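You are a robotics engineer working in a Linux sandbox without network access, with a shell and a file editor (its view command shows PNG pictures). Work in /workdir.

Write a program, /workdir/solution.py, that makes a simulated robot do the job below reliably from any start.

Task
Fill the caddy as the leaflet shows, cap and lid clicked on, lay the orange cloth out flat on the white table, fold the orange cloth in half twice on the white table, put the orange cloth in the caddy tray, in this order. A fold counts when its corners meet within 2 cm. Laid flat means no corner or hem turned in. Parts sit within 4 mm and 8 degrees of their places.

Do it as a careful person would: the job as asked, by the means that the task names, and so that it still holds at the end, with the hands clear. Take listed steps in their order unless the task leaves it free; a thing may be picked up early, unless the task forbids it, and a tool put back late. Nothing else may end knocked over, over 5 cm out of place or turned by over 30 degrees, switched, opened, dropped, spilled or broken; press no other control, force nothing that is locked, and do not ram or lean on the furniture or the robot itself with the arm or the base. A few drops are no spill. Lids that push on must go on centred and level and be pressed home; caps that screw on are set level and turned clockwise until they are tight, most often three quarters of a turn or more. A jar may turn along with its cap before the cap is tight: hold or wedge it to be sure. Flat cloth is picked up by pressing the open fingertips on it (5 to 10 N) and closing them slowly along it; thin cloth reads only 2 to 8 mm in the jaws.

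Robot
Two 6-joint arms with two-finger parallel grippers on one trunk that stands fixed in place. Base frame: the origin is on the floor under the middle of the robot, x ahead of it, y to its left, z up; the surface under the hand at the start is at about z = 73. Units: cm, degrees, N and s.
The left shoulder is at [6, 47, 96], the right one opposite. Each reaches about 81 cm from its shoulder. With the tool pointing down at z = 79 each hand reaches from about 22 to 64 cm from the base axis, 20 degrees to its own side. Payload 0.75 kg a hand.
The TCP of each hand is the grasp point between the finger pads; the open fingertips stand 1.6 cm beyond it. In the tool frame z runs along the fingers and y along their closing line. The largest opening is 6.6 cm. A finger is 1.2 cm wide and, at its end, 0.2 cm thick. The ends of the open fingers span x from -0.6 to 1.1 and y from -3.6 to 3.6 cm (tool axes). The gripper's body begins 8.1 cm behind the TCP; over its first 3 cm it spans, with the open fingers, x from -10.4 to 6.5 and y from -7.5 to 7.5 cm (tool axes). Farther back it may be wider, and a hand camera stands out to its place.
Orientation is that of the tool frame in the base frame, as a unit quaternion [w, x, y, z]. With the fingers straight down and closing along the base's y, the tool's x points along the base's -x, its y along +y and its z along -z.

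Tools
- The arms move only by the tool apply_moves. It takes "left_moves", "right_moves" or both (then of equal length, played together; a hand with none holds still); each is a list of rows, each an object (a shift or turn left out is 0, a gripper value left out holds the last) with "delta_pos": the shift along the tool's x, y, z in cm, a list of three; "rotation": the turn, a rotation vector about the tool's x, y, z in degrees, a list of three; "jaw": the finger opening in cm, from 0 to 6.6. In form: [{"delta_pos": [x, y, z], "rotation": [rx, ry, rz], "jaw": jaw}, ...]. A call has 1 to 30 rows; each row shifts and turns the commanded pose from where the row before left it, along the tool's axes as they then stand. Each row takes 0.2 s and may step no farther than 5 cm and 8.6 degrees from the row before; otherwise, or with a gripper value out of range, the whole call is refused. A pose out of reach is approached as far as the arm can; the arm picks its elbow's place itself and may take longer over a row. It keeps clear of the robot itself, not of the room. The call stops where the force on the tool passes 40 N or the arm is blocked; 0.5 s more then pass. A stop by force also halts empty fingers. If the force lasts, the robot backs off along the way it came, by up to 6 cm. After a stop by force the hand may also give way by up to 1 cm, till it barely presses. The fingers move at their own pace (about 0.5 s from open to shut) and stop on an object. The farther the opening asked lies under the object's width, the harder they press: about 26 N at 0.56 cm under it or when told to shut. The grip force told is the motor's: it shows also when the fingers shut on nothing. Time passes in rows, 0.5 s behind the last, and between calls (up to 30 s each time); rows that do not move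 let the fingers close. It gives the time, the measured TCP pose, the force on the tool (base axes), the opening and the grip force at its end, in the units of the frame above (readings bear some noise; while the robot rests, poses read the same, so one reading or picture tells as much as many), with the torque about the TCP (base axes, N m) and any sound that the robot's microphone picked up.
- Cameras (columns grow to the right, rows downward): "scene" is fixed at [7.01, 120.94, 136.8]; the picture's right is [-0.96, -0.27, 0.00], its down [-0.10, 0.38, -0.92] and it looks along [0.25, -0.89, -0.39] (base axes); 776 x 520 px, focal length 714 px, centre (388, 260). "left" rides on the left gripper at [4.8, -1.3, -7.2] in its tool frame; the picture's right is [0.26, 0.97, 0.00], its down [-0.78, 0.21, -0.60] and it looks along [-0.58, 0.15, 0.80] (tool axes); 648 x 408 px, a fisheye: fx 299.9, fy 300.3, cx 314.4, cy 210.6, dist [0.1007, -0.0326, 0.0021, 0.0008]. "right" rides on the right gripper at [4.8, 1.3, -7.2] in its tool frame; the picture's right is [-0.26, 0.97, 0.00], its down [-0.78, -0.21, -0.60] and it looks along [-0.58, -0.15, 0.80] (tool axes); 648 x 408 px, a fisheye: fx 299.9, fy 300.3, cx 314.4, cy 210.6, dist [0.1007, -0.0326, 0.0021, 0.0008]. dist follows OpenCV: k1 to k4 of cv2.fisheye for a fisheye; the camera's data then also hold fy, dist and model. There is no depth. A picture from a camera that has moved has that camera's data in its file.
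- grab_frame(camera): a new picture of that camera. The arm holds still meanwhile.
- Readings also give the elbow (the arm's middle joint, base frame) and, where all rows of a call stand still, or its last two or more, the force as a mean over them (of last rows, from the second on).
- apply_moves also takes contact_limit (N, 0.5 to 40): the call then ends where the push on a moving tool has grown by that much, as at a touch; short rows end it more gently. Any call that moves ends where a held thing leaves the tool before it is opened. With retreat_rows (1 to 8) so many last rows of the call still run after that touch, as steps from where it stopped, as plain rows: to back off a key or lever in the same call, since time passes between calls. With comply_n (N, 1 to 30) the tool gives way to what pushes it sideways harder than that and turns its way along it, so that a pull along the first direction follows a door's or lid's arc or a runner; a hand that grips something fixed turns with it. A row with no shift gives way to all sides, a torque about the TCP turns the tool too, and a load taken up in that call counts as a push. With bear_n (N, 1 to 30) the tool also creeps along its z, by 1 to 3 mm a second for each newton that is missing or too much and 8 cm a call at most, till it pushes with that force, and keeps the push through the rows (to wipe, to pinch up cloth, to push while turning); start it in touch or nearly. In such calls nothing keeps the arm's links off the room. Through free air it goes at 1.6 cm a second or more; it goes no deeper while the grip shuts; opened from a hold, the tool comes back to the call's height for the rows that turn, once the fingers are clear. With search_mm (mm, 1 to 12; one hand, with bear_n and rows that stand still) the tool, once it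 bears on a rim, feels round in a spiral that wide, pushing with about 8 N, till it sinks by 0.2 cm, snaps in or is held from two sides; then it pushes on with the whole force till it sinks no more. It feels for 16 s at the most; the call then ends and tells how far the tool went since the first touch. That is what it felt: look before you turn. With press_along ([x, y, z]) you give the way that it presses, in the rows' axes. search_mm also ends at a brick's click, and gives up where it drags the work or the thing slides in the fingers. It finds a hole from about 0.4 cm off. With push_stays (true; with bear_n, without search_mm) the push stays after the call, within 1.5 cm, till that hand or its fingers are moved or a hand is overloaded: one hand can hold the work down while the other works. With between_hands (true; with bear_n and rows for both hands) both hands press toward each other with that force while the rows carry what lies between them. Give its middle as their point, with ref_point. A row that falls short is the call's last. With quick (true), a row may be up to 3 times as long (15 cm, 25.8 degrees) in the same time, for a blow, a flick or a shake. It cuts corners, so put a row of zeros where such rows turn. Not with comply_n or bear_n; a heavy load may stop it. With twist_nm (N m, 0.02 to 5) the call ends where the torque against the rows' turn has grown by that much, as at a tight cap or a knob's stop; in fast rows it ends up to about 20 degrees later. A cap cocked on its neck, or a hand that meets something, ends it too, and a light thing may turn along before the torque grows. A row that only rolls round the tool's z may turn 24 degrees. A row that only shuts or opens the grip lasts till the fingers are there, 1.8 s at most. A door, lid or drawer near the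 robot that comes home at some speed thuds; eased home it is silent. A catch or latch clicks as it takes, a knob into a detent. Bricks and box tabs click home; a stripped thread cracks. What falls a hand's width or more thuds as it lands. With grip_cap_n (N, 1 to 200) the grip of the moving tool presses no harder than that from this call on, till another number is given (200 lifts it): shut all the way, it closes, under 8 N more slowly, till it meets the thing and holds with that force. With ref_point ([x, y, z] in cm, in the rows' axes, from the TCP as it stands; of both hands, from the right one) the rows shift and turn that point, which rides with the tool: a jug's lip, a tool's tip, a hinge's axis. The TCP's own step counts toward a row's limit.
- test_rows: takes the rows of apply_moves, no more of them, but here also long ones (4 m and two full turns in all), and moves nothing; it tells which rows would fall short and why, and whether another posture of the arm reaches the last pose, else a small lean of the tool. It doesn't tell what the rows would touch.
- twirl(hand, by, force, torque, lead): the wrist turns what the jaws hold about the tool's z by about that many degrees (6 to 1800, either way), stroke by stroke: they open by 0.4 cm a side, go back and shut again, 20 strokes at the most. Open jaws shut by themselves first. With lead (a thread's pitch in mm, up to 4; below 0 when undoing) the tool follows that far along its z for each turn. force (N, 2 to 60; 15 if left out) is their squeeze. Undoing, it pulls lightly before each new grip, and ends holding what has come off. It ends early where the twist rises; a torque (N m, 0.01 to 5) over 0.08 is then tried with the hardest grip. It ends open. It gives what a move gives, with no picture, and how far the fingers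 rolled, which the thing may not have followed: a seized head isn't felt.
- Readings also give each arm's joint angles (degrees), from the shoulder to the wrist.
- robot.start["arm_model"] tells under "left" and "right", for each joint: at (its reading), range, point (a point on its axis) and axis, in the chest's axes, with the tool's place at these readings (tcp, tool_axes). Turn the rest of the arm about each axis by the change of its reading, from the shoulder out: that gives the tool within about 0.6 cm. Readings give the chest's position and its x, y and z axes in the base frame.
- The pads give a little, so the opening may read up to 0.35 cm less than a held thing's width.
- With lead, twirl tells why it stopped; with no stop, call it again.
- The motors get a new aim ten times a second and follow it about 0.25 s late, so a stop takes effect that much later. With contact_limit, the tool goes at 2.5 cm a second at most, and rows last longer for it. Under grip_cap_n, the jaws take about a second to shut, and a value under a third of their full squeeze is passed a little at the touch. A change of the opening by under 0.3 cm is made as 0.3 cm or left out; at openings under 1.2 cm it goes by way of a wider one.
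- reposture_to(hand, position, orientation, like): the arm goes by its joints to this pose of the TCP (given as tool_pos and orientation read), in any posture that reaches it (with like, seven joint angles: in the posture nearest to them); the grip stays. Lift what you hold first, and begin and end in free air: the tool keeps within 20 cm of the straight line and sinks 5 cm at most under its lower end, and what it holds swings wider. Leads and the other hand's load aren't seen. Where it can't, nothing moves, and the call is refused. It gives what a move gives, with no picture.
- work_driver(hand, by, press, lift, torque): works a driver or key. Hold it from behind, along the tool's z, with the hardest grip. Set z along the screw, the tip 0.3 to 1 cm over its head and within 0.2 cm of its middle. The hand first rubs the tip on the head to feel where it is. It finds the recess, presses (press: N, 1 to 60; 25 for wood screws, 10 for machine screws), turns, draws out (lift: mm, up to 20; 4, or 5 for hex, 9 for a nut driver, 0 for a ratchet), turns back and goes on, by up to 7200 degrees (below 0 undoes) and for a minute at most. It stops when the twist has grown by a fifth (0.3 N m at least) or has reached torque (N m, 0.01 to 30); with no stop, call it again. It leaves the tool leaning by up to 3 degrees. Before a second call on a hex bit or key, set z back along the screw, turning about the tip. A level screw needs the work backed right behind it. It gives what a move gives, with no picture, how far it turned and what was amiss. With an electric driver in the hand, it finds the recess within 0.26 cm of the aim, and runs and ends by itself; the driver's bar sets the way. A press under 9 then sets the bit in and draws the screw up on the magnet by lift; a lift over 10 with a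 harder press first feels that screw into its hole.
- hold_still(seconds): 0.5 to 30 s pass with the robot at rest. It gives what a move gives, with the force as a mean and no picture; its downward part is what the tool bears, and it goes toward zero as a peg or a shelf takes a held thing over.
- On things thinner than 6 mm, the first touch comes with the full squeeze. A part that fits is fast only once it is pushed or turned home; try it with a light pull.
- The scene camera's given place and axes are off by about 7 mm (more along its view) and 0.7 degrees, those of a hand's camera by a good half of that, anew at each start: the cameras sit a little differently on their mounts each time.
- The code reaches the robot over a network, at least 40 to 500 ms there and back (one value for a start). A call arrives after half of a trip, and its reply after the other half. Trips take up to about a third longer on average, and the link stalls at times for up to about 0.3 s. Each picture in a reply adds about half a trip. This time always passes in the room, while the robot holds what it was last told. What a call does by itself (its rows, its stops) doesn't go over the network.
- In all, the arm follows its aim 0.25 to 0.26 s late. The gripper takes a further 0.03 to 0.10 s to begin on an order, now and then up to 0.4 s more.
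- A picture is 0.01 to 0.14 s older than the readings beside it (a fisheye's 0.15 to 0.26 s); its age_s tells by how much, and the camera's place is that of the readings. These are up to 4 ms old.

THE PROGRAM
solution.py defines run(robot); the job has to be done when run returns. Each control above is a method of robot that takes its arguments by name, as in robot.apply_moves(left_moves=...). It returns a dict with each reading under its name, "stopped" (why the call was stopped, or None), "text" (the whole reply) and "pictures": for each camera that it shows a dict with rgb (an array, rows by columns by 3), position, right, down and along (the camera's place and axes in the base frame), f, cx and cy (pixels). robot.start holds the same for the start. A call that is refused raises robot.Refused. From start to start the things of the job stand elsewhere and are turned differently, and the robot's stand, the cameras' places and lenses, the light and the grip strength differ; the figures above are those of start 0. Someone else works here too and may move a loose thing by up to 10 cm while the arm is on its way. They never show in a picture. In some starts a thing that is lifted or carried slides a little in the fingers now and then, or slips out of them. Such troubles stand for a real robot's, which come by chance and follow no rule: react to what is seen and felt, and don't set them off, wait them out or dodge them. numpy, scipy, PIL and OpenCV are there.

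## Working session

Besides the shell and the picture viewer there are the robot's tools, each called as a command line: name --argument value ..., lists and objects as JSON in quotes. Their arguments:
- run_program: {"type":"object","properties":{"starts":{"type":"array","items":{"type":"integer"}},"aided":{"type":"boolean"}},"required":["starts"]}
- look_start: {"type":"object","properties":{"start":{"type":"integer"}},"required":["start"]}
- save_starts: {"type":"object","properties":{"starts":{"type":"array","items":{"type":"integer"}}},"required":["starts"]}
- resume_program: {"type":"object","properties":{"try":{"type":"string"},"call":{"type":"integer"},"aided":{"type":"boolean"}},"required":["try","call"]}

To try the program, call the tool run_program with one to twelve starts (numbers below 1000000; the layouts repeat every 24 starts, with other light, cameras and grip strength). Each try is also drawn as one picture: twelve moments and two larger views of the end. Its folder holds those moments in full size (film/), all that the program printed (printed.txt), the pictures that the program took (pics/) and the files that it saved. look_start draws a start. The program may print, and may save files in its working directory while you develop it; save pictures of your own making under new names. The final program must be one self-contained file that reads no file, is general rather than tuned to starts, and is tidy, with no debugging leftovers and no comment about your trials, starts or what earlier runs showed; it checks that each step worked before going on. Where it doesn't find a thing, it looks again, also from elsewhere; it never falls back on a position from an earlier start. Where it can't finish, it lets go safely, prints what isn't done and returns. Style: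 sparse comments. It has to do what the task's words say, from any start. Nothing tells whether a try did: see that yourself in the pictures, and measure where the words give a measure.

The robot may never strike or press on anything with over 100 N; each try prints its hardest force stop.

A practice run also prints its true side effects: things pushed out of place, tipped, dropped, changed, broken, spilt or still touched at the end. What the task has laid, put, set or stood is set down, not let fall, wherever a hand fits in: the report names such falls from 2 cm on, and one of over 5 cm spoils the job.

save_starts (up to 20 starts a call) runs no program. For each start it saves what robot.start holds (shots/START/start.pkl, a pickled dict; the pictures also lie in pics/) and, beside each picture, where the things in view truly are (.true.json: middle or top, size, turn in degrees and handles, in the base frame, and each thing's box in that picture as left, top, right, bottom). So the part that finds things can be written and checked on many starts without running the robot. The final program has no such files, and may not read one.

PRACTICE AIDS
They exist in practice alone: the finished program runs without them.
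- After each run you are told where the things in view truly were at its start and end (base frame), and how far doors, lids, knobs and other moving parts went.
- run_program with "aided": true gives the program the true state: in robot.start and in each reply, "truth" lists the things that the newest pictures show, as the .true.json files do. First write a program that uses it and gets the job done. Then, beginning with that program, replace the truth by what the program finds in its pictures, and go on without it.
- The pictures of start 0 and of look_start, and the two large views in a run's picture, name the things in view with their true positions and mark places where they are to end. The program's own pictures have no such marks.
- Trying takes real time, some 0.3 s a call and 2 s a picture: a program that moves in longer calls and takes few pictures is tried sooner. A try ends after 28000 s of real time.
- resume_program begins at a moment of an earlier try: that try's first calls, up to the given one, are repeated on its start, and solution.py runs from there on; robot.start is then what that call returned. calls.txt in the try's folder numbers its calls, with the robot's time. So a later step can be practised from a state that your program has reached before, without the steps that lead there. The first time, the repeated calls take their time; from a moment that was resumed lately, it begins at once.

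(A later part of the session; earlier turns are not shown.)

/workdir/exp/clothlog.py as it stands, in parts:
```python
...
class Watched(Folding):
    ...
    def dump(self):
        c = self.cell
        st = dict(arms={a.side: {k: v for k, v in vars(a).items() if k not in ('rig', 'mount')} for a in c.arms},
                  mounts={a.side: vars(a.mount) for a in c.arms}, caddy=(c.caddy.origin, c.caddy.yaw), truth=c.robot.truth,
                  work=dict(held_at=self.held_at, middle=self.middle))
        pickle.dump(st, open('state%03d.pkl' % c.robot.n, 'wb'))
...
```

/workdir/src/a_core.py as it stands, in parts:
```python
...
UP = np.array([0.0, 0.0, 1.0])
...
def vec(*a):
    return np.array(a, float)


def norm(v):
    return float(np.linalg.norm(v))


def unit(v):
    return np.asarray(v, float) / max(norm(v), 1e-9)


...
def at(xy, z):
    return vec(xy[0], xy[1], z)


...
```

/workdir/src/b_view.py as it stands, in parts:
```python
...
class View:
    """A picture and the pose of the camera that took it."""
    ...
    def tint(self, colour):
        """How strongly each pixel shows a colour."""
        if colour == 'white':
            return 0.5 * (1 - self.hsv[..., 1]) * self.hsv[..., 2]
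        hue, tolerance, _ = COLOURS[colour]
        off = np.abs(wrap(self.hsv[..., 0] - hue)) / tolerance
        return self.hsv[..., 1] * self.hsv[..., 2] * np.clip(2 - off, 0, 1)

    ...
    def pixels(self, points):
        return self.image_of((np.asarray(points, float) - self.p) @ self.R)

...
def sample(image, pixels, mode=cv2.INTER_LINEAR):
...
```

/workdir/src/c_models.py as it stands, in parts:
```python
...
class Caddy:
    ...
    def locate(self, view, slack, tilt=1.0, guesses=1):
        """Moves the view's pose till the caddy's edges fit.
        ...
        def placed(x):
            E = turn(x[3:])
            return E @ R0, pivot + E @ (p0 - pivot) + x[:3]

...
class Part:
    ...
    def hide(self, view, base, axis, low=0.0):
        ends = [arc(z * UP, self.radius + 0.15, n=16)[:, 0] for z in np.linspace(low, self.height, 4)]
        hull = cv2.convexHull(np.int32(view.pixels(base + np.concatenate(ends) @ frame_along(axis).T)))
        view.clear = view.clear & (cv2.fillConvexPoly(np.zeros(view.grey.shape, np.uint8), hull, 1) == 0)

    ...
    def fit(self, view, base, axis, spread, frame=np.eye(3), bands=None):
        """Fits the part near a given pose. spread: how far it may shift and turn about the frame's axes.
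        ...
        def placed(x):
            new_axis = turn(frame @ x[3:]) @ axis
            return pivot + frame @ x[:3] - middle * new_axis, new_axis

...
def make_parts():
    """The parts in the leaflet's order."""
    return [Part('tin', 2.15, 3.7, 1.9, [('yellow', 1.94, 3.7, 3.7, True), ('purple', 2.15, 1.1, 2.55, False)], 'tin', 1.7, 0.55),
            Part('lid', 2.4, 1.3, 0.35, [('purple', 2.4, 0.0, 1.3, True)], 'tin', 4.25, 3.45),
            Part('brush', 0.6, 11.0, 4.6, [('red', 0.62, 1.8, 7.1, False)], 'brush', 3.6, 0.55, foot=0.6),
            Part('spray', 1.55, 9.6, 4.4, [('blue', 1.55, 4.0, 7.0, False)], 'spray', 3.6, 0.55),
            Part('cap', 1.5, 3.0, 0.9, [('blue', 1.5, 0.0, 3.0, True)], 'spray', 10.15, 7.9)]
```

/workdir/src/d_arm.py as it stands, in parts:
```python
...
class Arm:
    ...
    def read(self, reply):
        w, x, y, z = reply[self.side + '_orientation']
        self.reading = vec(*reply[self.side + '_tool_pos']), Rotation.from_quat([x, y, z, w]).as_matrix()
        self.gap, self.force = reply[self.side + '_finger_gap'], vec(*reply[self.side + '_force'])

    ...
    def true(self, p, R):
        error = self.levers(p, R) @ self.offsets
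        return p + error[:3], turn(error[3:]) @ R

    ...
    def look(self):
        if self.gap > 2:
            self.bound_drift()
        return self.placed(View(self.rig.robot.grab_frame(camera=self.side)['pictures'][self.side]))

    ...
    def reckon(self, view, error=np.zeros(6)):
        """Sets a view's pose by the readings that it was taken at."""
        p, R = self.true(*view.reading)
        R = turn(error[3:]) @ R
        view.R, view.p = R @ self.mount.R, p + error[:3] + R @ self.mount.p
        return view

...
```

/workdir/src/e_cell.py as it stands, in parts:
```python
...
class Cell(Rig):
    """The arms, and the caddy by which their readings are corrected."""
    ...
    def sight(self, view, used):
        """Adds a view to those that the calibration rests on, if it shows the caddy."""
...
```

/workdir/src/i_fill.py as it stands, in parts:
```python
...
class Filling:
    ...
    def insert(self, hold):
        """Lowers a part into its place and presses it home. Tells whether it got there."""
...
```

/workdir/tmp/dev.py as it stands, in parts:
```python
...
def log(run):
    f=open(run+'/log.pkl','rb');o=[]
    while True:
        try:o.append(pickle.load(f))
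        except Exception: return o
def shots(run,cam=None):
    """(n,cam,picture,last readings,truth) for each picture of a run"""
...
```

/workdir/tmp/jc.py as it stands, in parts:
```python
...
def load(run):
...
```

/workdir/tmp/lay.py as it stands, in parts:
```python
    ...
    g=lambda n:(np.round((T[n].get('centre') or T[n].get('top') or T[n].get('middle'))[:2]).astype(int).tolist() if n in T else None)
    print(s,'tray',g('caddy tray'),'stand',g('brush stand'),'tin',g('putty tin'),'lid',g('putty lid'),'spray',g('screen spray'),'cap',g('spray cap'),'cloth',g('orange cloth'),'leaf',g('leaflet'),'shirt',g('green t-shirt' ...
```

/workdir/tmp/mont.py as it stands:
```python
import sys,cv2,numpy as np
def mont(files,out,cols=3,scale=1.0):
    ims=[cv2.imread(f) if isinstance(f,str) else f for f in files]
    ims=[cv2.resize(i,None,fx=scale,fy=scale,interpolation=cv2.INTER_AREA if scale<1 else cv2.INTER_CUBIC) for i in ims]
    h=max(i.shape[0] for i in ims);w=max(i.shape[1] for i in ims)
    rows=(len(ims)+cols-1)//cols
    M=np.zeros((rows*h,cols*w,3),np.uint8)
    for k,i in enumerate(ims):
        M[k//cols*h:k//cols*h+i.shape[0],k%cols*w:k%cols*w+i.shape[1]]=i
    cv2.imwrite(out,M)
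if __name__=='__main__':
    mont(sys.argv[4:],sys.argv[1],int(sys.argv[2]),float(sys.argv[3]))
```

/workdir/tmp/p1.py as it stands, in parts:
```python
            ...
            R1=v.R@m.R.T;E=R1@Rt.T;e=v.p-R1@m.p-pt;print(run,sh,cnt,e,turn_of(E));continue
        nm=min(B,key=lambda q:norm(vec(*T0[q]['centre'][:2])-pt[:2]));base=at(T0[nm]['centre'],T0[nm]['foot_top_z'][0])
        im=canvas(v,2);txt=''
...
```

```bash
cd /workdir && cat tmp/dev.py; python3 - <<'E'
import sys; sys.path.insert(0,'tmp')
import cv2,glob
from mont import mont
ims=[]
for r,f in (('030_start8','091'),('030_start8','095'),('030_start8','085')):
    im=cv2.imread(f'runs/{r}/pics/{f}_right.png')[40:360,200:420]; ims.append(cv2.resize(im,None,fx=3,fy=3,interpolation=cv2.INTER_CUBIC))
mont(ims,'tmp/m.png',3,1)
E
```

```text
import sys,glob,json,pickle,os
sys.path.insert(0,'/workdir/tmp')
from mont import mont
for _f in sorted(glob.glob('/workdir/src/[a-z]_*.py')): exec(compile(open(_f).read(),_f,'exec'))
np.set_printoptions(precision=2,suppress=True,linewidth=170)
def pic(run,n,cam):
    c=json.load(open(f'{run}/pics/{n:03d}_{cam}.json')); c['rgb']=cv2.imread(f'{run}/pics/{n:03d}_{cam}.png')[:,:,::-1]; return c
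def log(run):
    f=open(run+'/log.pkl','rb');o=[]
    while True:
        try:o.append(pickle.load(f))
        except Exception: return o
def shots(run,cam=None):
    """(n,cam,picture,last readings,truth) for each picture of a run"""
    files=sorted(glob.glob(run+'/pics/*.png'),key=lambda f:int(os.path.basename(f).split('_')[0]));o=[];last=None
    js=[(f,json.load(open(f[:-3]+'json'))) for f in files]; k=0
    for e in log(run):
        r=e[3]
        if 'left_tool_pos' in r: last=r
        for c,p in (r.get('pictures') or {}).items():
            m=[i for i,(f,j) in enumerate(js) if f.endswith(c+'.png') and np.allclose(j['position'],p['position']) and j['age_s']==p['age_s']]
            if not m: continue
            f=js.pop(m[0])[0]
            if cam and c!=cam: continue
            o.append((int(os.path.basename(f).split('_')[0]),c,dict(p,rgb=cv2.imread(f)[:,:,::-1]),last,{t['name']:t for t in r.get('truth',[])}))
    return o
def canvas(v,sc=1.5,g=0.75):
    return cv2.resize(np.clip((v.rgb[:,:,::-1]/255.)**g*290,0,255).astype(np.uint8),None,fx=sc,fy=sc,interpolation=cv2.INTER_CUBIC)
def dots(im,px,sc=1.5,col=(0,255,0),r=1):
    for q in np.reshape(px,(-1,2)):
        if np.all(np.abs(q)<5000): cv2.circle(im,tuple(np.int32(((q+.5)*sc-.5)*16)),int(r*16),col,-1,cv2.LINE_AA,4)
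def gn(res,x,its=3,c=1.0,nrob=None):
    x=np.array(x,float)
    for _ in range(its):
        r=res(x);J=np.column_stack([(res(x+1e-4*e)-r)/1e-4 for e in np.eye(len(x))]);d=np.zeros(len(x))
        for _ in range(6):
            m=r+J@d;w=1/(1+(m/c)**2)
            if nrob is not None:w[nrob:]=1
            H=J.T@(w[:,None]*J);d=-np.linalg.solve(H,J.T@(w*r))
        x=x+d
    return x,res(x),np.sqrt(np.diag(np.linalg.inv(H)))
def views_of(run, cams=('left','right'), aided_cal=True):
    """views of a run with the calibration redone from the true caddy"""
    class R0: pass
    L=log(run); rb=R0(); rb.start=L[0][3]; rig=Rig(rb); out=[]; done=set()
    for n,cam,p,r,T in shots(run):
        if cam not in cams: continue
        arm=getattr(rig,cam); arm.read(r); v=arm.placed(View(p)); v.n=n; v.cam=cam; v.T=T
        if cam not in done and 'caddy tray' in T and (cam=='right' or n>0):
            t=T['caddy tray']; cad=Caddy(t['top'][:2],t['yaw']+90); b=v.R,v.p
            if cad.locate(v,v.tool_p,1.0,3.5,8)[0]>0.45: arm.correct(v); arm.shift*=0; done.add(cam)
            else: v.R,v.p=b
        out.append(v)
    return out
def plan_pic(v,x=(18,72),y=(-35,45),cell=0.2):
    g=np.stack(np.meshgrid(np.arange(x[1],x[0],-cell),np.arange(y[1],y[0],-cell),indexing='ij'),-1)
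    px=v.pixels(np.dstack([g,np.full(g.shape[:2],73.2)]))
    im=sample(v.rgb/v.white*210,px)*(0.3+0.7*v.sees(px))[...,None]
    return np.ascontiguousarray(np.clip(im,0,255).astype(np.uint8)[:,:,::-1]), lambda p:np.stack([(y[1]-np.asarray(p)[...,1])/cell,(x[1]-np.asarray(p)[...,0])/cell],-1)
def resumed_views(run, state):
    """views of a resumed run, placed with the calibration in a state file"""
    st=pickle.load(open(state,'rb')); arms={}
    for side in ('left','right'):
        a=object.__new__(Arm); vars(a).update(st['arms'][side]); a.mount=object.__new__(Mount); vars(a.mount).update(st['mounts'][side]); arms[side]=a
    out=[]
    for n,cam,p,r,T in shots(run):
        if cam=='scene' or r is None: continue
        a=arms[cam]; a.read(r); v=a.placed(View(p)); v.n=n; v.cam=cam; v.T=T; v.gap=a.gap; out.append(v)
    return out
```

View /workdir/tmp/m.png

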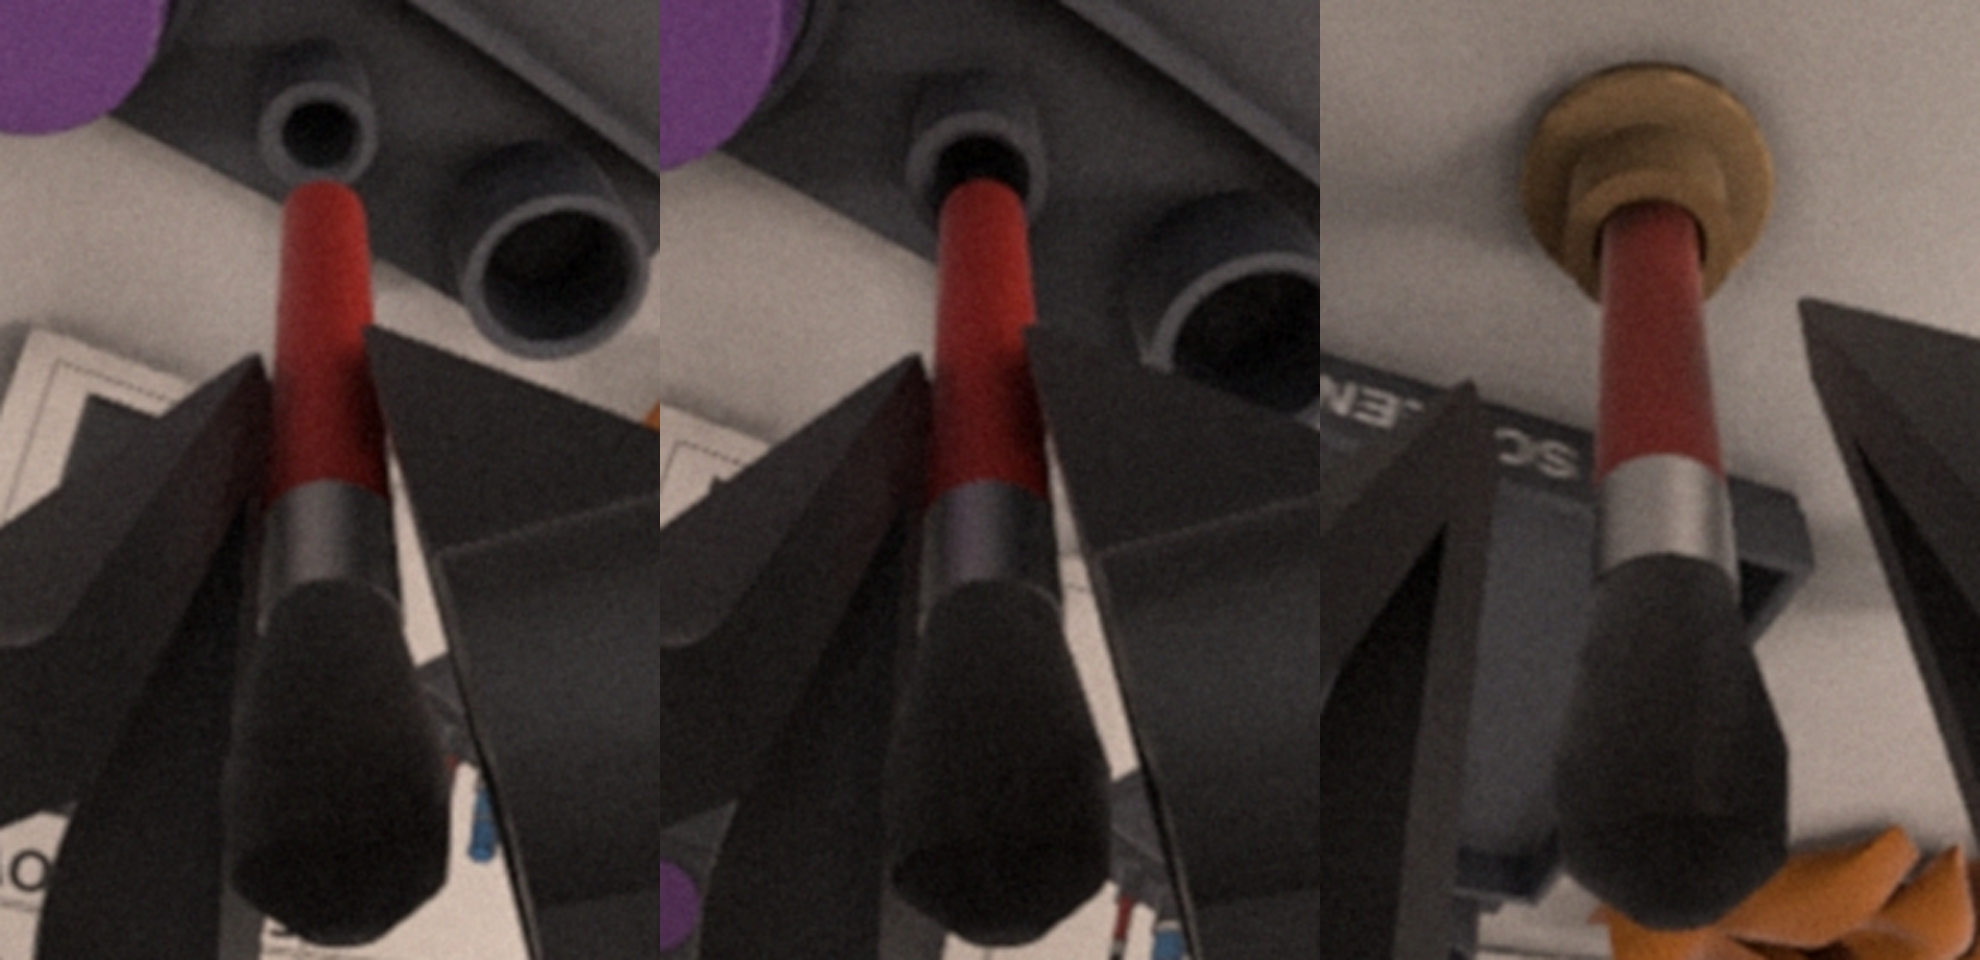

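```bash
cd /workdir && cat > tmp/rv.py <<'E'
from dev import *
def note(*a): pass
NAMES=dict(tin='putty tin',lid='putty lid',brush='dust brush',spray='screen spray',cap='spray cap')
def replay(run, upto=999):
    """cell with the calibration redone, and all views with call numbers"""
    class R0: pass
    L=log(run); rb=R0(); S=shots(run); rb.start=dict(L[0][3]); rb.start['pictures']={c:p for n,c,p,r,T in S[:3] if n==0}
    c=Cell(rb); calls=[e[0] for e in L if e[1]=='grab_frame']; V=[]
    T={}; TT={}
    for e in L:
        for t in e[3].get('truth') or []: T[t['name']]=t
        TT[e[0]]=dict(T)
    for k,(n,cam,p,r,_) in zip(calls,[s for s in S if s[0]>0]):
        if k>upto: break
        if cam=='scene': continue
        arm=getattr(c,cam); arm.read(r); v=arm.placed(View(p)); v.n=k; v.T=TT[k]; v.gap=arm.gap; v.r=r; V.append(v)
    used=[]; c.sight(c.views[1],used)
    for v in V[:6]:
        c.sight(v,used)
        if v.arm is c.left: break
    for v in V+c.views: v.arm.reckon(v)
    return c,V
E
cat > tmp/prof.py <<'E'
from rv import *
ims=[]
for s in (3,6,8,9,10,13,17):
    c,V=replay(f'runs/030_start{s}')
    for v in V:
        t=v.T['dust brush']
        if t['foot_top_z'][0]>78.5 and t['tilt']<=2 and t['centre'][0]>50:
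            tr=v.T['caddy tray']; cad=Caddy(tr['top'][:2],tr['yaw']+90)
            P=c.parts[2]; P.hide(v,at(t['centre'],t['foot_top_z'][0]),UP)
            sh=cad.locate(v,1.5,0.7)
            b=at(t['centre'],t['foot_top_z'][0]); side=unit(np.cross(UP,v.p-b))
            zs=np.arange(-1.5,12,0.025); us=np.arange(-1.5,1.5,0.025)
            g=b+zs[::-1,None,None]*UP+us[None,:,None]*side
            im=sample(v.rgb/v.white*200,v.pixels(g)); im=np.ascontiguousarray(np.clip((im/255)**.7*255,0,255).astype(np.uint8)[:,:,::-1])
            red=sample(v.tint('red').astype(np.float32),v.pixels(g))
            out=[]
            for z in (0,0.3,0.6,1,2,3,4,5.5,6,6.5):
                row=red[np.argmin(abs(zs[::-1]-z))]; out.append((row>0.45*np.percentile(row,80)).sum()*0.025/2)
            mid=red[:,45:75].max(1)>0.25*red.max(); print(s,v.n,'%.2f'%sh[0],np.round(out,2),zs[::-1][mid][[-1,0]], 'elev',np.degrees(np.arctan2((v.p-b)[2],norm((v.p-b)[:2]))).round())
            for z in range(0,12): cv2.line(im,(0,int((12-z)/0.025)),(8,int((12-z)/0.025)),(0,255,0))
            ims.append(im); break
mont(ims,'/workdir/tmp/m.png',7,1.6)
E
cd /workdir && time python3 tmp/prof.py
```

```text
3 76 0.75 [0.64 0.64 0.64 0.64 0.62 0.62 0.51 0.54 0.55 0.5 ] [-1.33  6.37] elev 66.0
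6 85 0.81 [0.64 0.64 0.65 0.65 0.64 0.62 0.56 0.64 0.64 0.52] [-1.28  6.42] elev 64.0
8 72 0.75 [0.65 0.65 0.65 0.65 0.64 0.64 0.56 0.61 0.61 0.56] [-1.3  6.3] elev 64.0
9 76 0.77 [0.65 0.65 0.66 0.65 0.65 0.61 0.56 0.59 0.62 0.6 ] [-1.5   6.35] elev 66.0
10 67 0.74 [0.65 0.65 0.65 0.65 0.64 0.64 0.65 0.59 0.61 0.46] [-1.48  6.4 ] elev 65.0
13 65 0.80 [0.64 0.62 0.64 0.64 0.64 0.59 0.62 0.64 0.59 0.59] [-1.25  6.47] elev 62.0
17 63 0.82 [0.65 0.65 0.65 0.65 0.65 0.65 0.58 0.61 0.62 0.5 ] [-1.43  6.47] elev 65.0
real	0m31.792s
user	0m36.165s
sys	0m0.977s
```

View /workdir/tmp/m.png

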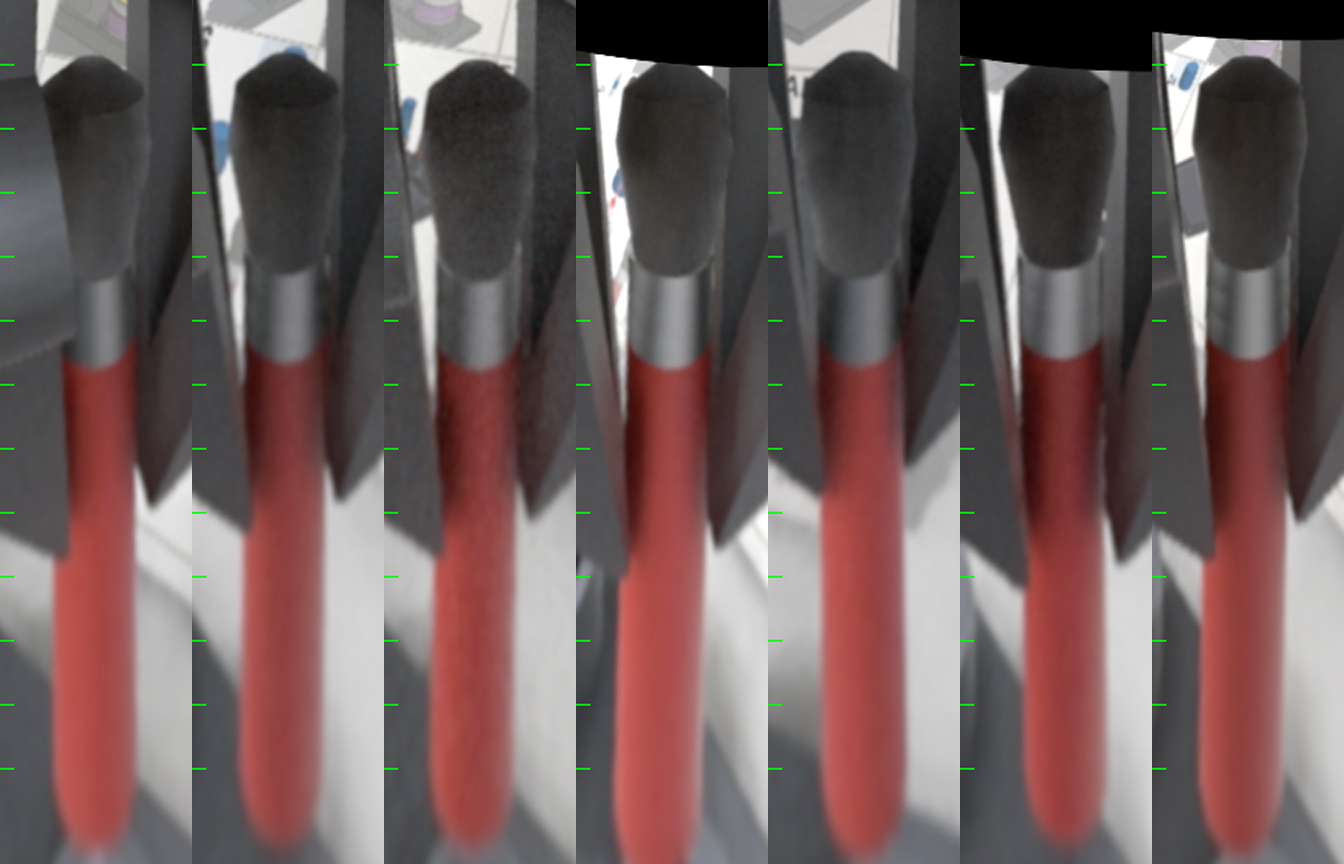

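```bash
cd /workdir && cat > tmp/cache.py <<'E'
from rv import *
out={}
for s in (3,6,8,9,10,13,17,21,36):
    c,V=replay(f'runs/030_start{s}'); keep=[]
    for v in V:
        if v.arm.side!='right': continue
        tr=v.T['caddy tray']; cad=Caddy(tr['top'][:2],tr['yaw']+90); clear=v.clear
        v.tool=v.arm.true(*v.reading); v.mount=(v.arm.mount.p,v.arm.mount.R); v.reck=(v.p,v.R)
        for P in c.parts:
            t=v.T[NAMES[P.name]]
            P.hide(v,at(t['centre'],t['centre'][2]-P.height/2),UP)
        if v.p[2]>100: continue
        v.sh=cad.locate(v,1.0,0.7); v.clear=clear; v.arm=None
        keep.append(v)
    out[s]=[dict(vars(v),rgb=None,hsv=v.hsv.astype(np.float16),grey=v.grey.astype(np.float16)) for v in keep]
    print(s,[(v.n,round(v.sh[0],2),v.sh[1]) for v in keep])
pickle.dump(out,open('/workdir/tmp/v030.pkl','wb'))
E
time python3 tmp/cache.py | cut -c1-600; ls -la tmp/v030.pkl
```

```text
3 [(13, 0.82, 178), (16, 0.96, 191), (19, 0.92, 183), (25, 0.9, 221), (28, 0.83, 96), (35, 0.95, 122), (39, 0.88, 140), (45, 0.87, 134), (48, 0.83, 88), (66, 0.93, 114), (70, 0.98, 130), (76, 0.92, 217), (79, 0.91, 161), (89, 0.89, 148), (96, 0.81, 139), (99, 0.89, 160), (107, 0.98, 61), (111, 0.0, 0), (117, 0.84, 97), (120, 0.88, 98), (130, 0.92, 109), (138, 0.89, 119), (148, 0.82, 111), (157, 0.84, 108), (165, 0.68, 54), (169, 0.85, 39), (172, 0.87, 41), (178, 0.77, 70), (181, 0.7, 71)]
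6 [(13, 0.75, 76), (16, 0.82, 59), (19, 0.85, 57), (25, 0.9, 268), (28, 0.81, 155), (54, 0.94, 79), (58, 0.0, 0), (64, 0.86, 142), (67, 0.77, 89), (76, 0.92, 111), (79, 0.91, 138), (85, 0.96, 244), (88, 0.92, 190), (98, 0.86, 167), (100, 0.88, 169), (110, 0.98, 123), (114, 1.0, 65), (120, 0.9, 120), (123, 0.8, 114), (131, 0.89, 111), (134, 0.96, 54), (140, 0.85, 74), (143, 0.85, 91)]
8 [(13, 0.9, 78), (17, 0.94, 50), (19, 0.94, 49), (23, 0.88, 198), (26, 0.83, 119), (35, 0.0, 0), (39, 0.0, 0), (44, 0.91, 157), (47, 0.89, 148), (63, 0.98, 134), (67, 0.87, 118), (72, 0.93, 231), (75, 0.92, 191), (84, 0.78, 114), (88, 0.73, 53), (93, 0.95, 166), (95, 0.9, 166), (104, 0.88, 76), (108, 0.0, 0), (112, 0.9, 120), (115, 0.85, 121)]
9 [(13, 0.8, 69), (17, 0.92, 57), (21, 0.83, 190), (24, 0.83, 134), (33, 0.95, 149), (37, 0.87, 165), (40, 0.97, 157), (44, 0.88, 64), (47, 0.0, 0), (53, 0.94, 82), (56, 0.92, 82), (64, 1.0, 125), (68, 0.96, 65), (71, 0.99, 66), (76, 0.94, 169), (79, 0.91, 143), (89, 0.9, 122), (97, 0.96, 167), (100, 0.95, 73), (103, 1.0, 78), (109, 0.94, 93), (111, 0.76, 87), (118, 0.0, 0), (122, 0.0, 0), (128, 0.75, 62), (131, 0.74, 67)]
10 [(13, 0.73, 77), (16, 0.93, 67), (18, 0.88, 64), (22, 0.91, 265), (25, 0.8, 155), (33, 0.0, 0), (37, 0.0, 0), (42, 0.89, 179), (45, 0.83, 115), (54, 1.0, 121), (58, 0.9, 95), (61, 0.87, 90), (67, 0.95, 229), (70, 0.9, 217), (79, 0.98, 55), (83, 0.0, 0), (89, 0.9, 112), (92, 0.75, 99), (99, 0.79, 56), (102, 0.62, 49), (107, 0.84, 77), (109, 0.75, 69)]
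13 [(13, 0.92, 99), (16, 0.92, 55), (18, 0.91, 42), (24, 0.85, 240), (27, 0.8, 157), (35, 0.0, 0), (39, 0.0, 0), (45, 0.91, 185), (48, 0.82, 116), (56, 0.85, 120), (59, 0.86, 132), (61, 0.9, 135), (65, 0.96, 238), (68, 0.89, 153), (77, 0.9, 162), (87, 0.76, 143), (90, 0.85, 162), (98, 0.0, 0), (102, 0.0, 0), (108, 0.89, 161), (111, 0.82, 141), (121, 0.75, 133), (124, 0.74, 120), (132, 0.76, 91), (135, 0.52, 46), (141, 0.84, 66), (143, 0.82, 65)]
17 [(13, 0.86, 88), (17, 0.79, 37), (19, 0.85, 39), (23, 0.85, 178), (26, 0.78, 130), (33, 0.0, 0), (37, 0.0, 0), (43, 0.95, 166), (45, 0.89, 108), (55, 0.91, 126), (59, 0.85, 115), (63, 0.97, 221), (65, 0.86, 137), (75, 0.92, 57), (79, 0.0, 0), (84, 0.91, 106), (87, 0.8, 94), (96, 0.0, 0), (100, 0.0, 0), (106, 0.85, 56), (109, 0.86, 102)]
21 [(13, 0.0, 0), (16, 0.0, 0), (18, 0.0, 0), (22, 0.85, 180), (24, 0.9, 128), (33, 0.43, 32), (37, 0.91, 39), (41, 0.76, 81), (44, 0.88, 98), (53, 0.97, 139), (56, 0.93, 93), (59, 0.87, 84), (63, 0.87, 204), (66, 0.76, 151), (76, 0.0, 0), (80, 0.0, 0), (85, 0.68, 105), (88, 0.73, 97), (98, 0.74, 101), (106, 0.77, 108), (115, 0.93, 91), (119, 0.0, 0), (125, 0.0, 0), (129, 0.0, 0), (133, 0.0, 0)]
36 [(13, 1.0, 48), (17, 0.0, 0), (21, 0.89, 163), (24, 0.93, 103), (52, 0.0, 0), (56, 0.0, 0), (59, 0.0, 0), (65, 0.94, 118), (68, 0.91, 97), (71, 0.83, 73), (88, 0.97, 147), (92, 0.87, 125), (97, 0.92, 220), (100, 0.83, 156), (110, 0.82, 123), (114, 0.58, 49)]
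-rw-r--r-- 1 agent agent 558759202 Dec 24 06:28 tmp/v030.pkl
real	1m5.649s
user	1m7.202s
sys	0m2.673s
```

```bash
cd /workdir && cat > tmp/tune.py <<'E'
from rv import *
D=pickle.load(open('/workdir/tmp/v030.pkl','rb'))
def mk(d):
    v=object.__new__(View); vars(v).update(d); v.hsv=v.hsv.astype(np.float32); v.grey=v.grey.astype(np.float32); return v
def cases(P):
    for s,L in D.items():
        for d in L:
            t=d['T'][NAMES[P.name]]; b=at(t['centre'],t['centre'][2]-P.height/2)
            if d['sh'][0]>0.8 and d['sh'][1]>90 and t['tilt']<=1 and norm((b-d['tool'][0])[:2])<3.5 and abs(d['gap']-2*P.radius)<0.5 and t['centre'][0]>50: yield s,mk(d),b
def test(P,bands,C):
    E=[]
    for s,v,b in C:
        R=v.tool[1]
        base,ax,sh=P.fit(v,b,UP,[0.4,0.2,0.4,0.7,3,0.1],R,bands)
        E.append(np.r_[(base-b)@R,np.degrees(ax-UP)@R,sh])
    E=np.array(E); return np.median(E,0),1.48*np.median(np.abs(E-np.median(E,0)),0),len(E)
if __name__=='__main__':
  for P in make_parts():
    C=list(cases(P)); B=P.bands
    if P.name=='brush': V=[[('red',r,0,h,False)] for r,h in ((.62,7.1),(.65,6.9),(.65,7.0),(.64,6.95))]
    elif P.name=='tin': V=[B,B[:1],B[1:],[('yellow',1.9,3.6,3.6,True),B[1]],[('yellow',1.9,3.5,3.5,True),B[1]]]
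    else: V=[B]+[[(B[0][0],B[0][1]+d,*B[0][2:])] for d in (-0.03,0.03)]
    for b in V: print(P.name,b,*test(P,b,C))
E
time python3 tmp/tune.py
```

```text
tin [('yellow', 1.94, 3.7, 3.7, True), ('purple', 2.15, 1.1, 2.55, False)] [ 0.13 -0.01 -0.16 -1.69 -0.03  0.26  0.72] [0.08 0.04 0.1  0.45 0.13 0.08 0.17] 25
tin [('yellow', 1.94, 3.7, 3.7, True)] [-0.    0.   -0.03  0.    0.    0.    1.  ] [0.06 0.03 0.07 0.38 0.07 0.05 0.  ] 25
tin [('purple', 2.15, 1.1, 2.55, False)] [ 0.23  0.08 -0.66 -1.71 -0.18  0.28  0.84] [0.04 0.08 0.09 0.71 0.12 0.11 0.09] 25
tin [('yellow', 1.9, 3.6, 3.6, True), ('purple', 2.15, 1.1, 2.55, False)] [ 0.16  0.02 -0.38 -1.23 -0.05  0.2   0.72] [0.06 0.04 0.08 0.44 0.13 0.08 0.21] 25
tin [('yellow', 1.9, 3.5, 3.5, True), ('purple', 2.15, 1.1, 2.55, False)] [ 0.21  0.05 -0.52 -1.69 -0.15  0.26  0.83] [0.05 0.06 0.09 0.45 0.15 0.08 0.06] 25
lid [('purple', 2.4, 0.0, 1.3, True)] [-0.02 -0.04  0.01 -0.17 -0.02  0.02  0.9 ] [0.04 0.05 0.05 0.79 0.15 0.12 0.09] 12
lid [('purple', 2.37, 0.0, 1.3, True)] [ 0.03 -0.03 -0.09 -0.32 -0.07  0.05  0.89] [0.04 0.04 0.06 0.96 0.15 0.14 0.1 ] 12
lid [('purple', 2.4299999999999997, 0.0, 1.3, True)] [-0.07 -0.06  0.11 -0.05  0.01  0.01  0.9 ] [0.04 0.06 0.06 0.75 0.14 0.12 0.09] 12
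brush [('red', 0.62, 0, 7.1, False)] [ 0.13  0.14 -0.58  2.96  0.01 -0.36  0.87] [0.01 0.1  0.08 0.25 0.29 0.04 0.1 ] 9
brush [('red', 0.65, 0, 6.9, False)] [ 0.09  0.11 -0.47  1.35  0.07 -0.17  0.98] [0.04 0.1  0.1  0.33 0.51 0.09 0.03] 9
brush [('red', 0.65, 0, 7.0, False)] [ 0.07  0.11 -0.34  1.86  0.23 -0.23  0.98] [0.03 0.1  0.1  0.31 0.55 0.06 0.03] 9
brush [('red', 0.64, 0, 6.95, False)] [ 0.11  0.12 -0.45  1.96  0.19 -0.24  0.98] [0.03 0.1  0.08 0.21 0.49 0.06 0.03] 9
spray [('blue', 1.55, 4.0, 7.0, False)] [ 0.29  0.07 -0.29  0.11 -0.09 -0.01  0.92] [0.05 0.09 0.29 1.16 0.29 0.2  0.08] 15
spray [('blue', 1.52, 4.0, 7.0, False)] [ 0.33  0.05 -0.38  0.26 -0.06 -0.04  0.91] [0.06 0.08 0.39 0.87 0.25 0.18 0.07] 15
spray [('blue', 1.58, 4.0, 7.0, False)] [ 0.24  0.06 -0.17 -0.26 -0.18  0.02  0.94] [0.08 0.09 0.15 0.92 0.26 0.17 0.07] 15
cap [('blue', 1.5, 0.0, 3.0, True)] [ 0.02 -0.01  0.02  1.11 -0.13 -0.13  0.93] [0.04 0.05 0.05 0.42 0.1  0.06 0.  ] 4
cap [('blue', 1.47, 0.0, 3.0, True)] [ 0.08 -0.   -0.06  0.78 -0.16 -0.1   0.92] [0.05 0.04 0.04 0.78 0.07 0.1  0.02] 4
cap [('blue', 1.53, 0.0, 3.0, True)] [-0.04 -0.03  0.12  0.88 -0.07 -0.11  0.93] [0.04 0.04 0.06 0.5  0.1  0.06 0.  ] 4
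real	0m16.475s
user	0m15.702s
sys	0m0.596s
```

```bash
cd /workdir && cat > tmp/tune2.py <<'E'
from tune import *
for P in make_parts():
    if P.name in('lid','cap'): continue
    C=list(cases(P)); b=P.bands[-1]; x=vec(*b[1:4])
    if P.name=='brush': x=vec(.65,0,7)
    def res(x):
        m,sp,n=test(P,[(b[0],*x,b[4])],C); return vec(m[0]/.1,m[2]/.1,m[3]/.6),m,sp
    for it in range(4):
        r,m,sp=res(x); print(P.name,x.round(3),m,sp)
        h=vec(.03,.15,.15); J=np.column_stack([(res(x+h[k]*np.eye(3)[k])[0]-res(x-h[k]*np.eye(3)[k])[0])/2 for k in range(3)])
        x=x+h*np.linalg.solve(J.T@J+0.05*np.eye(3),-J.T@r)
E
time python3 tmp/tune2.py
```

```text
tin [2.15 1.1  2.55] [ 0.23  0.08 -0.66 -1.71 -0.18  0.28  0.84] [0.04 0.08 0.09 0.71 0.12 0.11 0.09]
tin [2.3  1.25 2.86] [-0.02 -0.01  0.   -0.48 -0.1   0.07  0.83] [0.05 0.05 0.05 0.61 0.09 0.09 0.05]
tin [2.29 1.3  2.94] [-0.01  0.   -0.01 -0.03 -0.09  0.01  0.85] [0.05 0.06 0.04 0.74 0.08 0.11 0.06]
tin [2.29 1.31 2.96] [-0.    0.   -0.   -0.01 -0.09  0.    0.85] [0.05 0.06 0.04 0.75 0.07 0.11 0.05]
brush [0.65 0.   7.  ] [ 0.07  0.11 -0.34  1.86  0.23 -0.23  0.98] [0.03 0.1  0.1  0.31 0.55 0.06 0.03]
brush [0.69 0.09 6.93] [-0.02  0.05  0.04 -0.35 -0.14  0.07  1.  ] [0.06 0.1  0.07 0.44 0.59 0.06 0.  ]
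brush [0.68 0.1  6.96] [-0.    0.06 -0.01  0.02 -0.07 -0.    1.  ] [0.06 0.1  0.11 0.39 0.58 0.06 0.  ]
brush [0.68 0.1  6.97] [-0.    0.06  0.   -0.01 -0.07  0.    1.  ] [0.06 0.1  0.07 0.48 0.59 0.07 0.  ]
spray [1.55 4.   7.  ] [ 0.29  0.07 -0.29  0.11 -0.09 -0.01  0.92] [0.05 0.09 0.29 1.16 0.29 0.2  0.08]
spray [1.65 3.81 6.95] [ 0.03  0.01 -0.07  0.2  -0.13 -0.03  0.92] [0.09 0.07 0.13 1.57 0.21 0.22 0.08]
spray [1.67 3.79 6.91] [ 0.    0.01  0.02  0.02 -0.22 -0.    0.97] [0.09 0.07 0.04 0.97 0.19 0.23 0.04]
spray [1.67 3.77 6.89] [ 0.    0.01 -0.    0.01 -0.22 -0.    0.97] [0.09 0.07 0.04 0.94 0.19 0.23 0.04]
real	1m17.434s
user	1m14.627s
sys	0m1.221s
```

```bash
cd /workdir && grep -v creep runs/030_start36/notes.txt | head -32 | cut -c1-170; cat exp/res.py exp/f8.py exp/clothlog.py; rm tmp/v030.pkl; df -h /workdir | tail -1
```

```text
caddy [ 51.16 -24.92] 1.95 0.87 [ 0.1  0.2  0.   2.6  0.8  0.1  0.2  0.2  0.4 -0.7 -2.7  0.4] 0.15
13   pick right tin [ 34. -35.  77. -38.   6.  -5.] seen [-0.68  0.15  0.17]
     close 0.69 [-0.02  0.05  0.11] miss [-0.01 -0.   -0.12]
     gap 4.27 [0.69 0.   3.62] [-0.14 -0.   -0.99]
  bring tin yaw 31.1 pitch 8.06
     in hand 0.82 [ 0.11 -0.03 -0.09] [-1.2  0.   0.2]
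21     caddy 0.91 181 [ 50.73 -25.1   73.73] [-0.02  0.09  1.79] off [-0.17  0.63  3.78] [2.  0.2]
     in hand 0.81 [ 0.01 -0.   -0.01] [-0.2 -0.   0. ]
24     caddy 0.69 105 [ 50.89 -25.18  72.83] [-0.33 -0.18  1.81] off [-0.4   0.02  2.62] [ 1.1 -0.2]
27      poised [ 0.2  -0.01  2.01] [-0.5  0.1] 4.27 [-0. -1.  7.] []
28      lowered [0.15 0.13 0.82] [-0.3  0.2] 4.32 [-6. -2. 17.] []
30 STOP stopped in row 2 (right hand): the force on the tool changed by as much as was asked; the 
30      searched [-0.22  0.03  0.23] [0.5 0.3] 4.27 [-2. -1.  2.] []
  relay lid [40.  0. 73.] [ 44.63  15.76  75.03 -38.92   6.22  -5.03]
35   pick left lid [ 45.  16.  75. -39.   6.  -5.] seen [ 1.04 -0.04 -0.2 ]
     close 1.00 [-0.07 -0.11 -0.05] miss [-0.23 -0.   -0.51]
     gap 4.64 [0.58 0.   1.99] [-0.15 -0.   -0.99]
     in hand 1.00 [-0.03  0.01 -0.08] [ 0.2 -0.2 -0. ]
  relayed (array([40.14,  0.18, 72.75]), array([-0.  , -0.01,  1.  ]))
52   pick right lid [40.  0. 75. 39.  6.  5.] seen [1.06 0.29 0.52]
     close 1.00 [ 0.06 -0.1   0.2 ] miss [-0.37  0.27  0.11]
     close 1.00 [-0.01 -0.02 -0.  ] miss [-0.37  0.12  0.12]
     gap 4.63 [ 0.33 -0.    1.88] [-0.15 -0.   -0.99]
  bring lid yaw 30.96 pitch 8.73
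     in hand 0.91 [ 0.17 -0.   -0.23] [ 0.  0. -0.]
65     caddy 0.89 142 [ 50.65 -25.1   73.66] [0.23 0.21 2.07] off [-1.15 -0.23  3.76] [-1.  0.]
     in hand 0.86 [-0.    0.02 -0.  ] [ 0.3  0.2 -0. ]
68     caddy 0.83 103 [ 50.82 -24.74  73.4 ] [ 0.34 -0.01  2.2 ] off [-1.14  0.7   1.3 ] [ 0.1 -0.2]
     in hand 0.94 [-0.18  0.01 -0.06] [18.7  0.   0.3]
71     caddy 0.82 87 [ 50.77 -24.73  73.44] [0.43 0.05 2.13] off [-0.57 -0.75  0.73] [-15.7  -8.3]
74      poised [-0.54 -0.61  0.51] [-12.6  -4.1] 4.61 [ 5. -0.  9.] []
75      lowered [-0.36 -0.52  0.45] [-13.1  -4.4] 4.61 [-8. -6. 15.] []

def restore(robot, path):
    st = pickle.load(open(path, 'rb'))
    c = object.__new__(Cell); c.robot = robot; c.heard = ''
    for side in ('left', 'right'):
        a = object.__new__(Arm); vars(a).update(st['arms'][side]); a.rig = c
        a.mount = object.__new__(Mount); vars(a.mount).update(st['mounts'][side])
        setattr(c, side, a)
    c.arms = (c.left, c.right); c.caddy = Caddy(*st['caddy'])
    for k, t in st['truth'].items(): robot.truth.setdefault(k, t)
    return c, st


def tell(c, label):
    note(c.robot.n, label, 'L', c.left.tip.round(1), c.left.gap, 'R', c.right.tip.round(1), c.right.gap, '|', ' '.join(str(p) for p in cloth(c.robot)[0]))

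def spread_of(robot):
    C = cloth(robot)[0]; return np.array(sorted(norm(C[i] - C[j]) for i in range(4) for j in range(i))).round(1)


def run(robot):
    robot = Logged(robot)
    c, st = restore(robot, {3: '/workdir/runs/010_start3/state068.pkl', 7: '/workdir/runs/010_start7/state083.pkl'}[START])
    aided_room(c)
    w = Watched(c); vars(w).update(st['work']); w.PICS = True
    w.first_fold(w.survey()); note('SPREAD', spread_of(robot))
    w.second_fold(w.survey()); note('SPREAD', spread_of(robot))
    w.stow(w.survey()); note('SPREAD', spread_of(robot))
    c.right.go(c.right.viewing(c.caddy.origin, 30, 0)); c.right.look(); note('tray', c.caddy.origin)

def plan_pic(v, x=(20, 66), y=(-32, 36), cell=0.16):
    g = np.stack(np.meshgrid(np.arange(x[1], x[0], -cell), np.arange(y[1], y[0], -cell), indexing='ij'), -1)
    px = v.pixels(np.dstack([g, np.full(g.shape[:2], 73.2)]))
    im = sample(v.rgb / v.white * 215, px); ok = v.sees(px)
    return np.clip(im, 0, 255)[:, :, ::-1], ok, lambda p: tuple(int(round(a)) for a in ((y[1] - p[1]) / cell, (x[1] - p[0]) / cell))


class Watched(Folding):
    k = 0; im = None; used = None
    def save(self):
        if self.im is not None: cv2.imwrite('s%02d.png' % self.k, self.im)
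    def dump(self):
        c = self.cell
        st = dict(arms={a.side: {k: v for k, v in vars(a).items() if k not in ('rig', 'mount')} for a in c.arms},
                  mounts={a.side: vars(a.mount) for a in c.arms}, caddy=(c.caddy.origin, c.caddy.yaw), truth=c.robot.truth,
                  work=dict(held_at=self.held_at, middle=self.middle))
        pickle.dump(st, open('state%03d.pkl' % c.robot.n, 'wb'))
    def survey(self):
        S = super().survey(); robot = self.cell.robot
        a, oa, f = plan_pic(self.views[-1][0], y=(self.y - 25, self.y + 25))
        self.im = np.ascontiguousarray(a.astype(np.uint8)); self.f = f; self.k += 1
        txt = ''
        if 'orange cloth' in robot.truth:
            C, t = cloth(robot); txt = '%.2f' % t['lies_open']
            for i, p in enumerate(C): cv2.circle(self.im, f(p), 3, [(255, 0, 0), (255, 255, 0), (255, 0, 255), (255, 255, 255)][i], -1 if p[2] < 73.22 else 1)
            note(robot.n, 'SURVEY', self.k, 'area', S.area / 729, 'open', txt, C.round(1).ravel(), 'flat', self.is_flat(S), 'stray', S.quad()[1])
        else: note(robot.n, 'SURVEY', self.k, 'area', S.area / 729)
        for c in S.corners: cv2.circle(self.im, f(c.p), 1, (0, 200, 0), -1)
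        cv2.putText(self.im, '%d/%d a%.2f %s' % (START, self.k, S.area / 729, txt), (4, 14), 0, .5, (0, 0, 255), 1)
        self.save(); self.dump()
        return S
    def note_pinch(self, p, sheet, attempt):
        arm = p.arm; line = toward(p.q[3] + 90) * p.opening / 2; t = arm.tip[:2]
        m = min(sheet.depth(t + line), sheet.depth(t - line))
        note(self.cell.robot.n, ' pinch', arm.side[0], attempt, p.spot.round(1), 'off', (arm.tip - at(p.spot, 73)).round(1), 'yaw', round(p.q[3]), 'lean', round(norm(p.q[4:])), 'op', p.opening, 'margin', float(m), 'GAP', arm.gap, self.used)
        col = (0, 0, 0) if arm.gap > 0.08 else (0, 0, 255)
        cv2.line(self.im, self.f(t + line), self.f(t - line), col, 1); cv2.putText(self.im, '%.2f' % arm.gap, self.f(t + (1.5, 2)), 0, .35, col, 1); self.save()
    def note_stretch(self, wanted, span):
        note('   stretch', wanted, span, self.left.gap, self.right.gap)
    def note_hang(self):
        self.right.look()
        if 'orange cloth' in self.cell.robot.truth: note(self.cell.robot.n, '   hang', self.right.tip.round(1), cloth(self.cell.robot)[0].ravel())
    def note_hem(self, hem, roll, inset, seen):
        a = hem.arm
        note(self.cell.robot.n, ' HEM', a.side[0], 'roll', roll, 'tilt', a.now[4:].round(), 'corner', hem.corner.round(1), bool(seen), 'depth', hem.depth, 'inset', inset, 'level', hem.level, 'GAP', a.gap)
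        if self.PICS: a.look()
    PICS = False
    def note_step(self, label, *a):
        c = self.cell
        if 'orange cloth' in c.robot.truth:
            note(c.robot.n, '  ', label, *a, *['%s %s %.2f' % (x.side[0].upper(), x.tip.round(1), x.gap) for x in c.arms if x.gap < 2], '|', ' '.join(str(p) for p in cloth(c.robot)[0]))
        if self.PICS and not label.startswith('land'):
            for x in c.arms:
                if x.gap < 2: x.look()
    def shake_out(self, sheet):
        note('  SHAKE'); super().shake_out(sheet)
/dev/vda        252G  2.8G   79G   4% /
```

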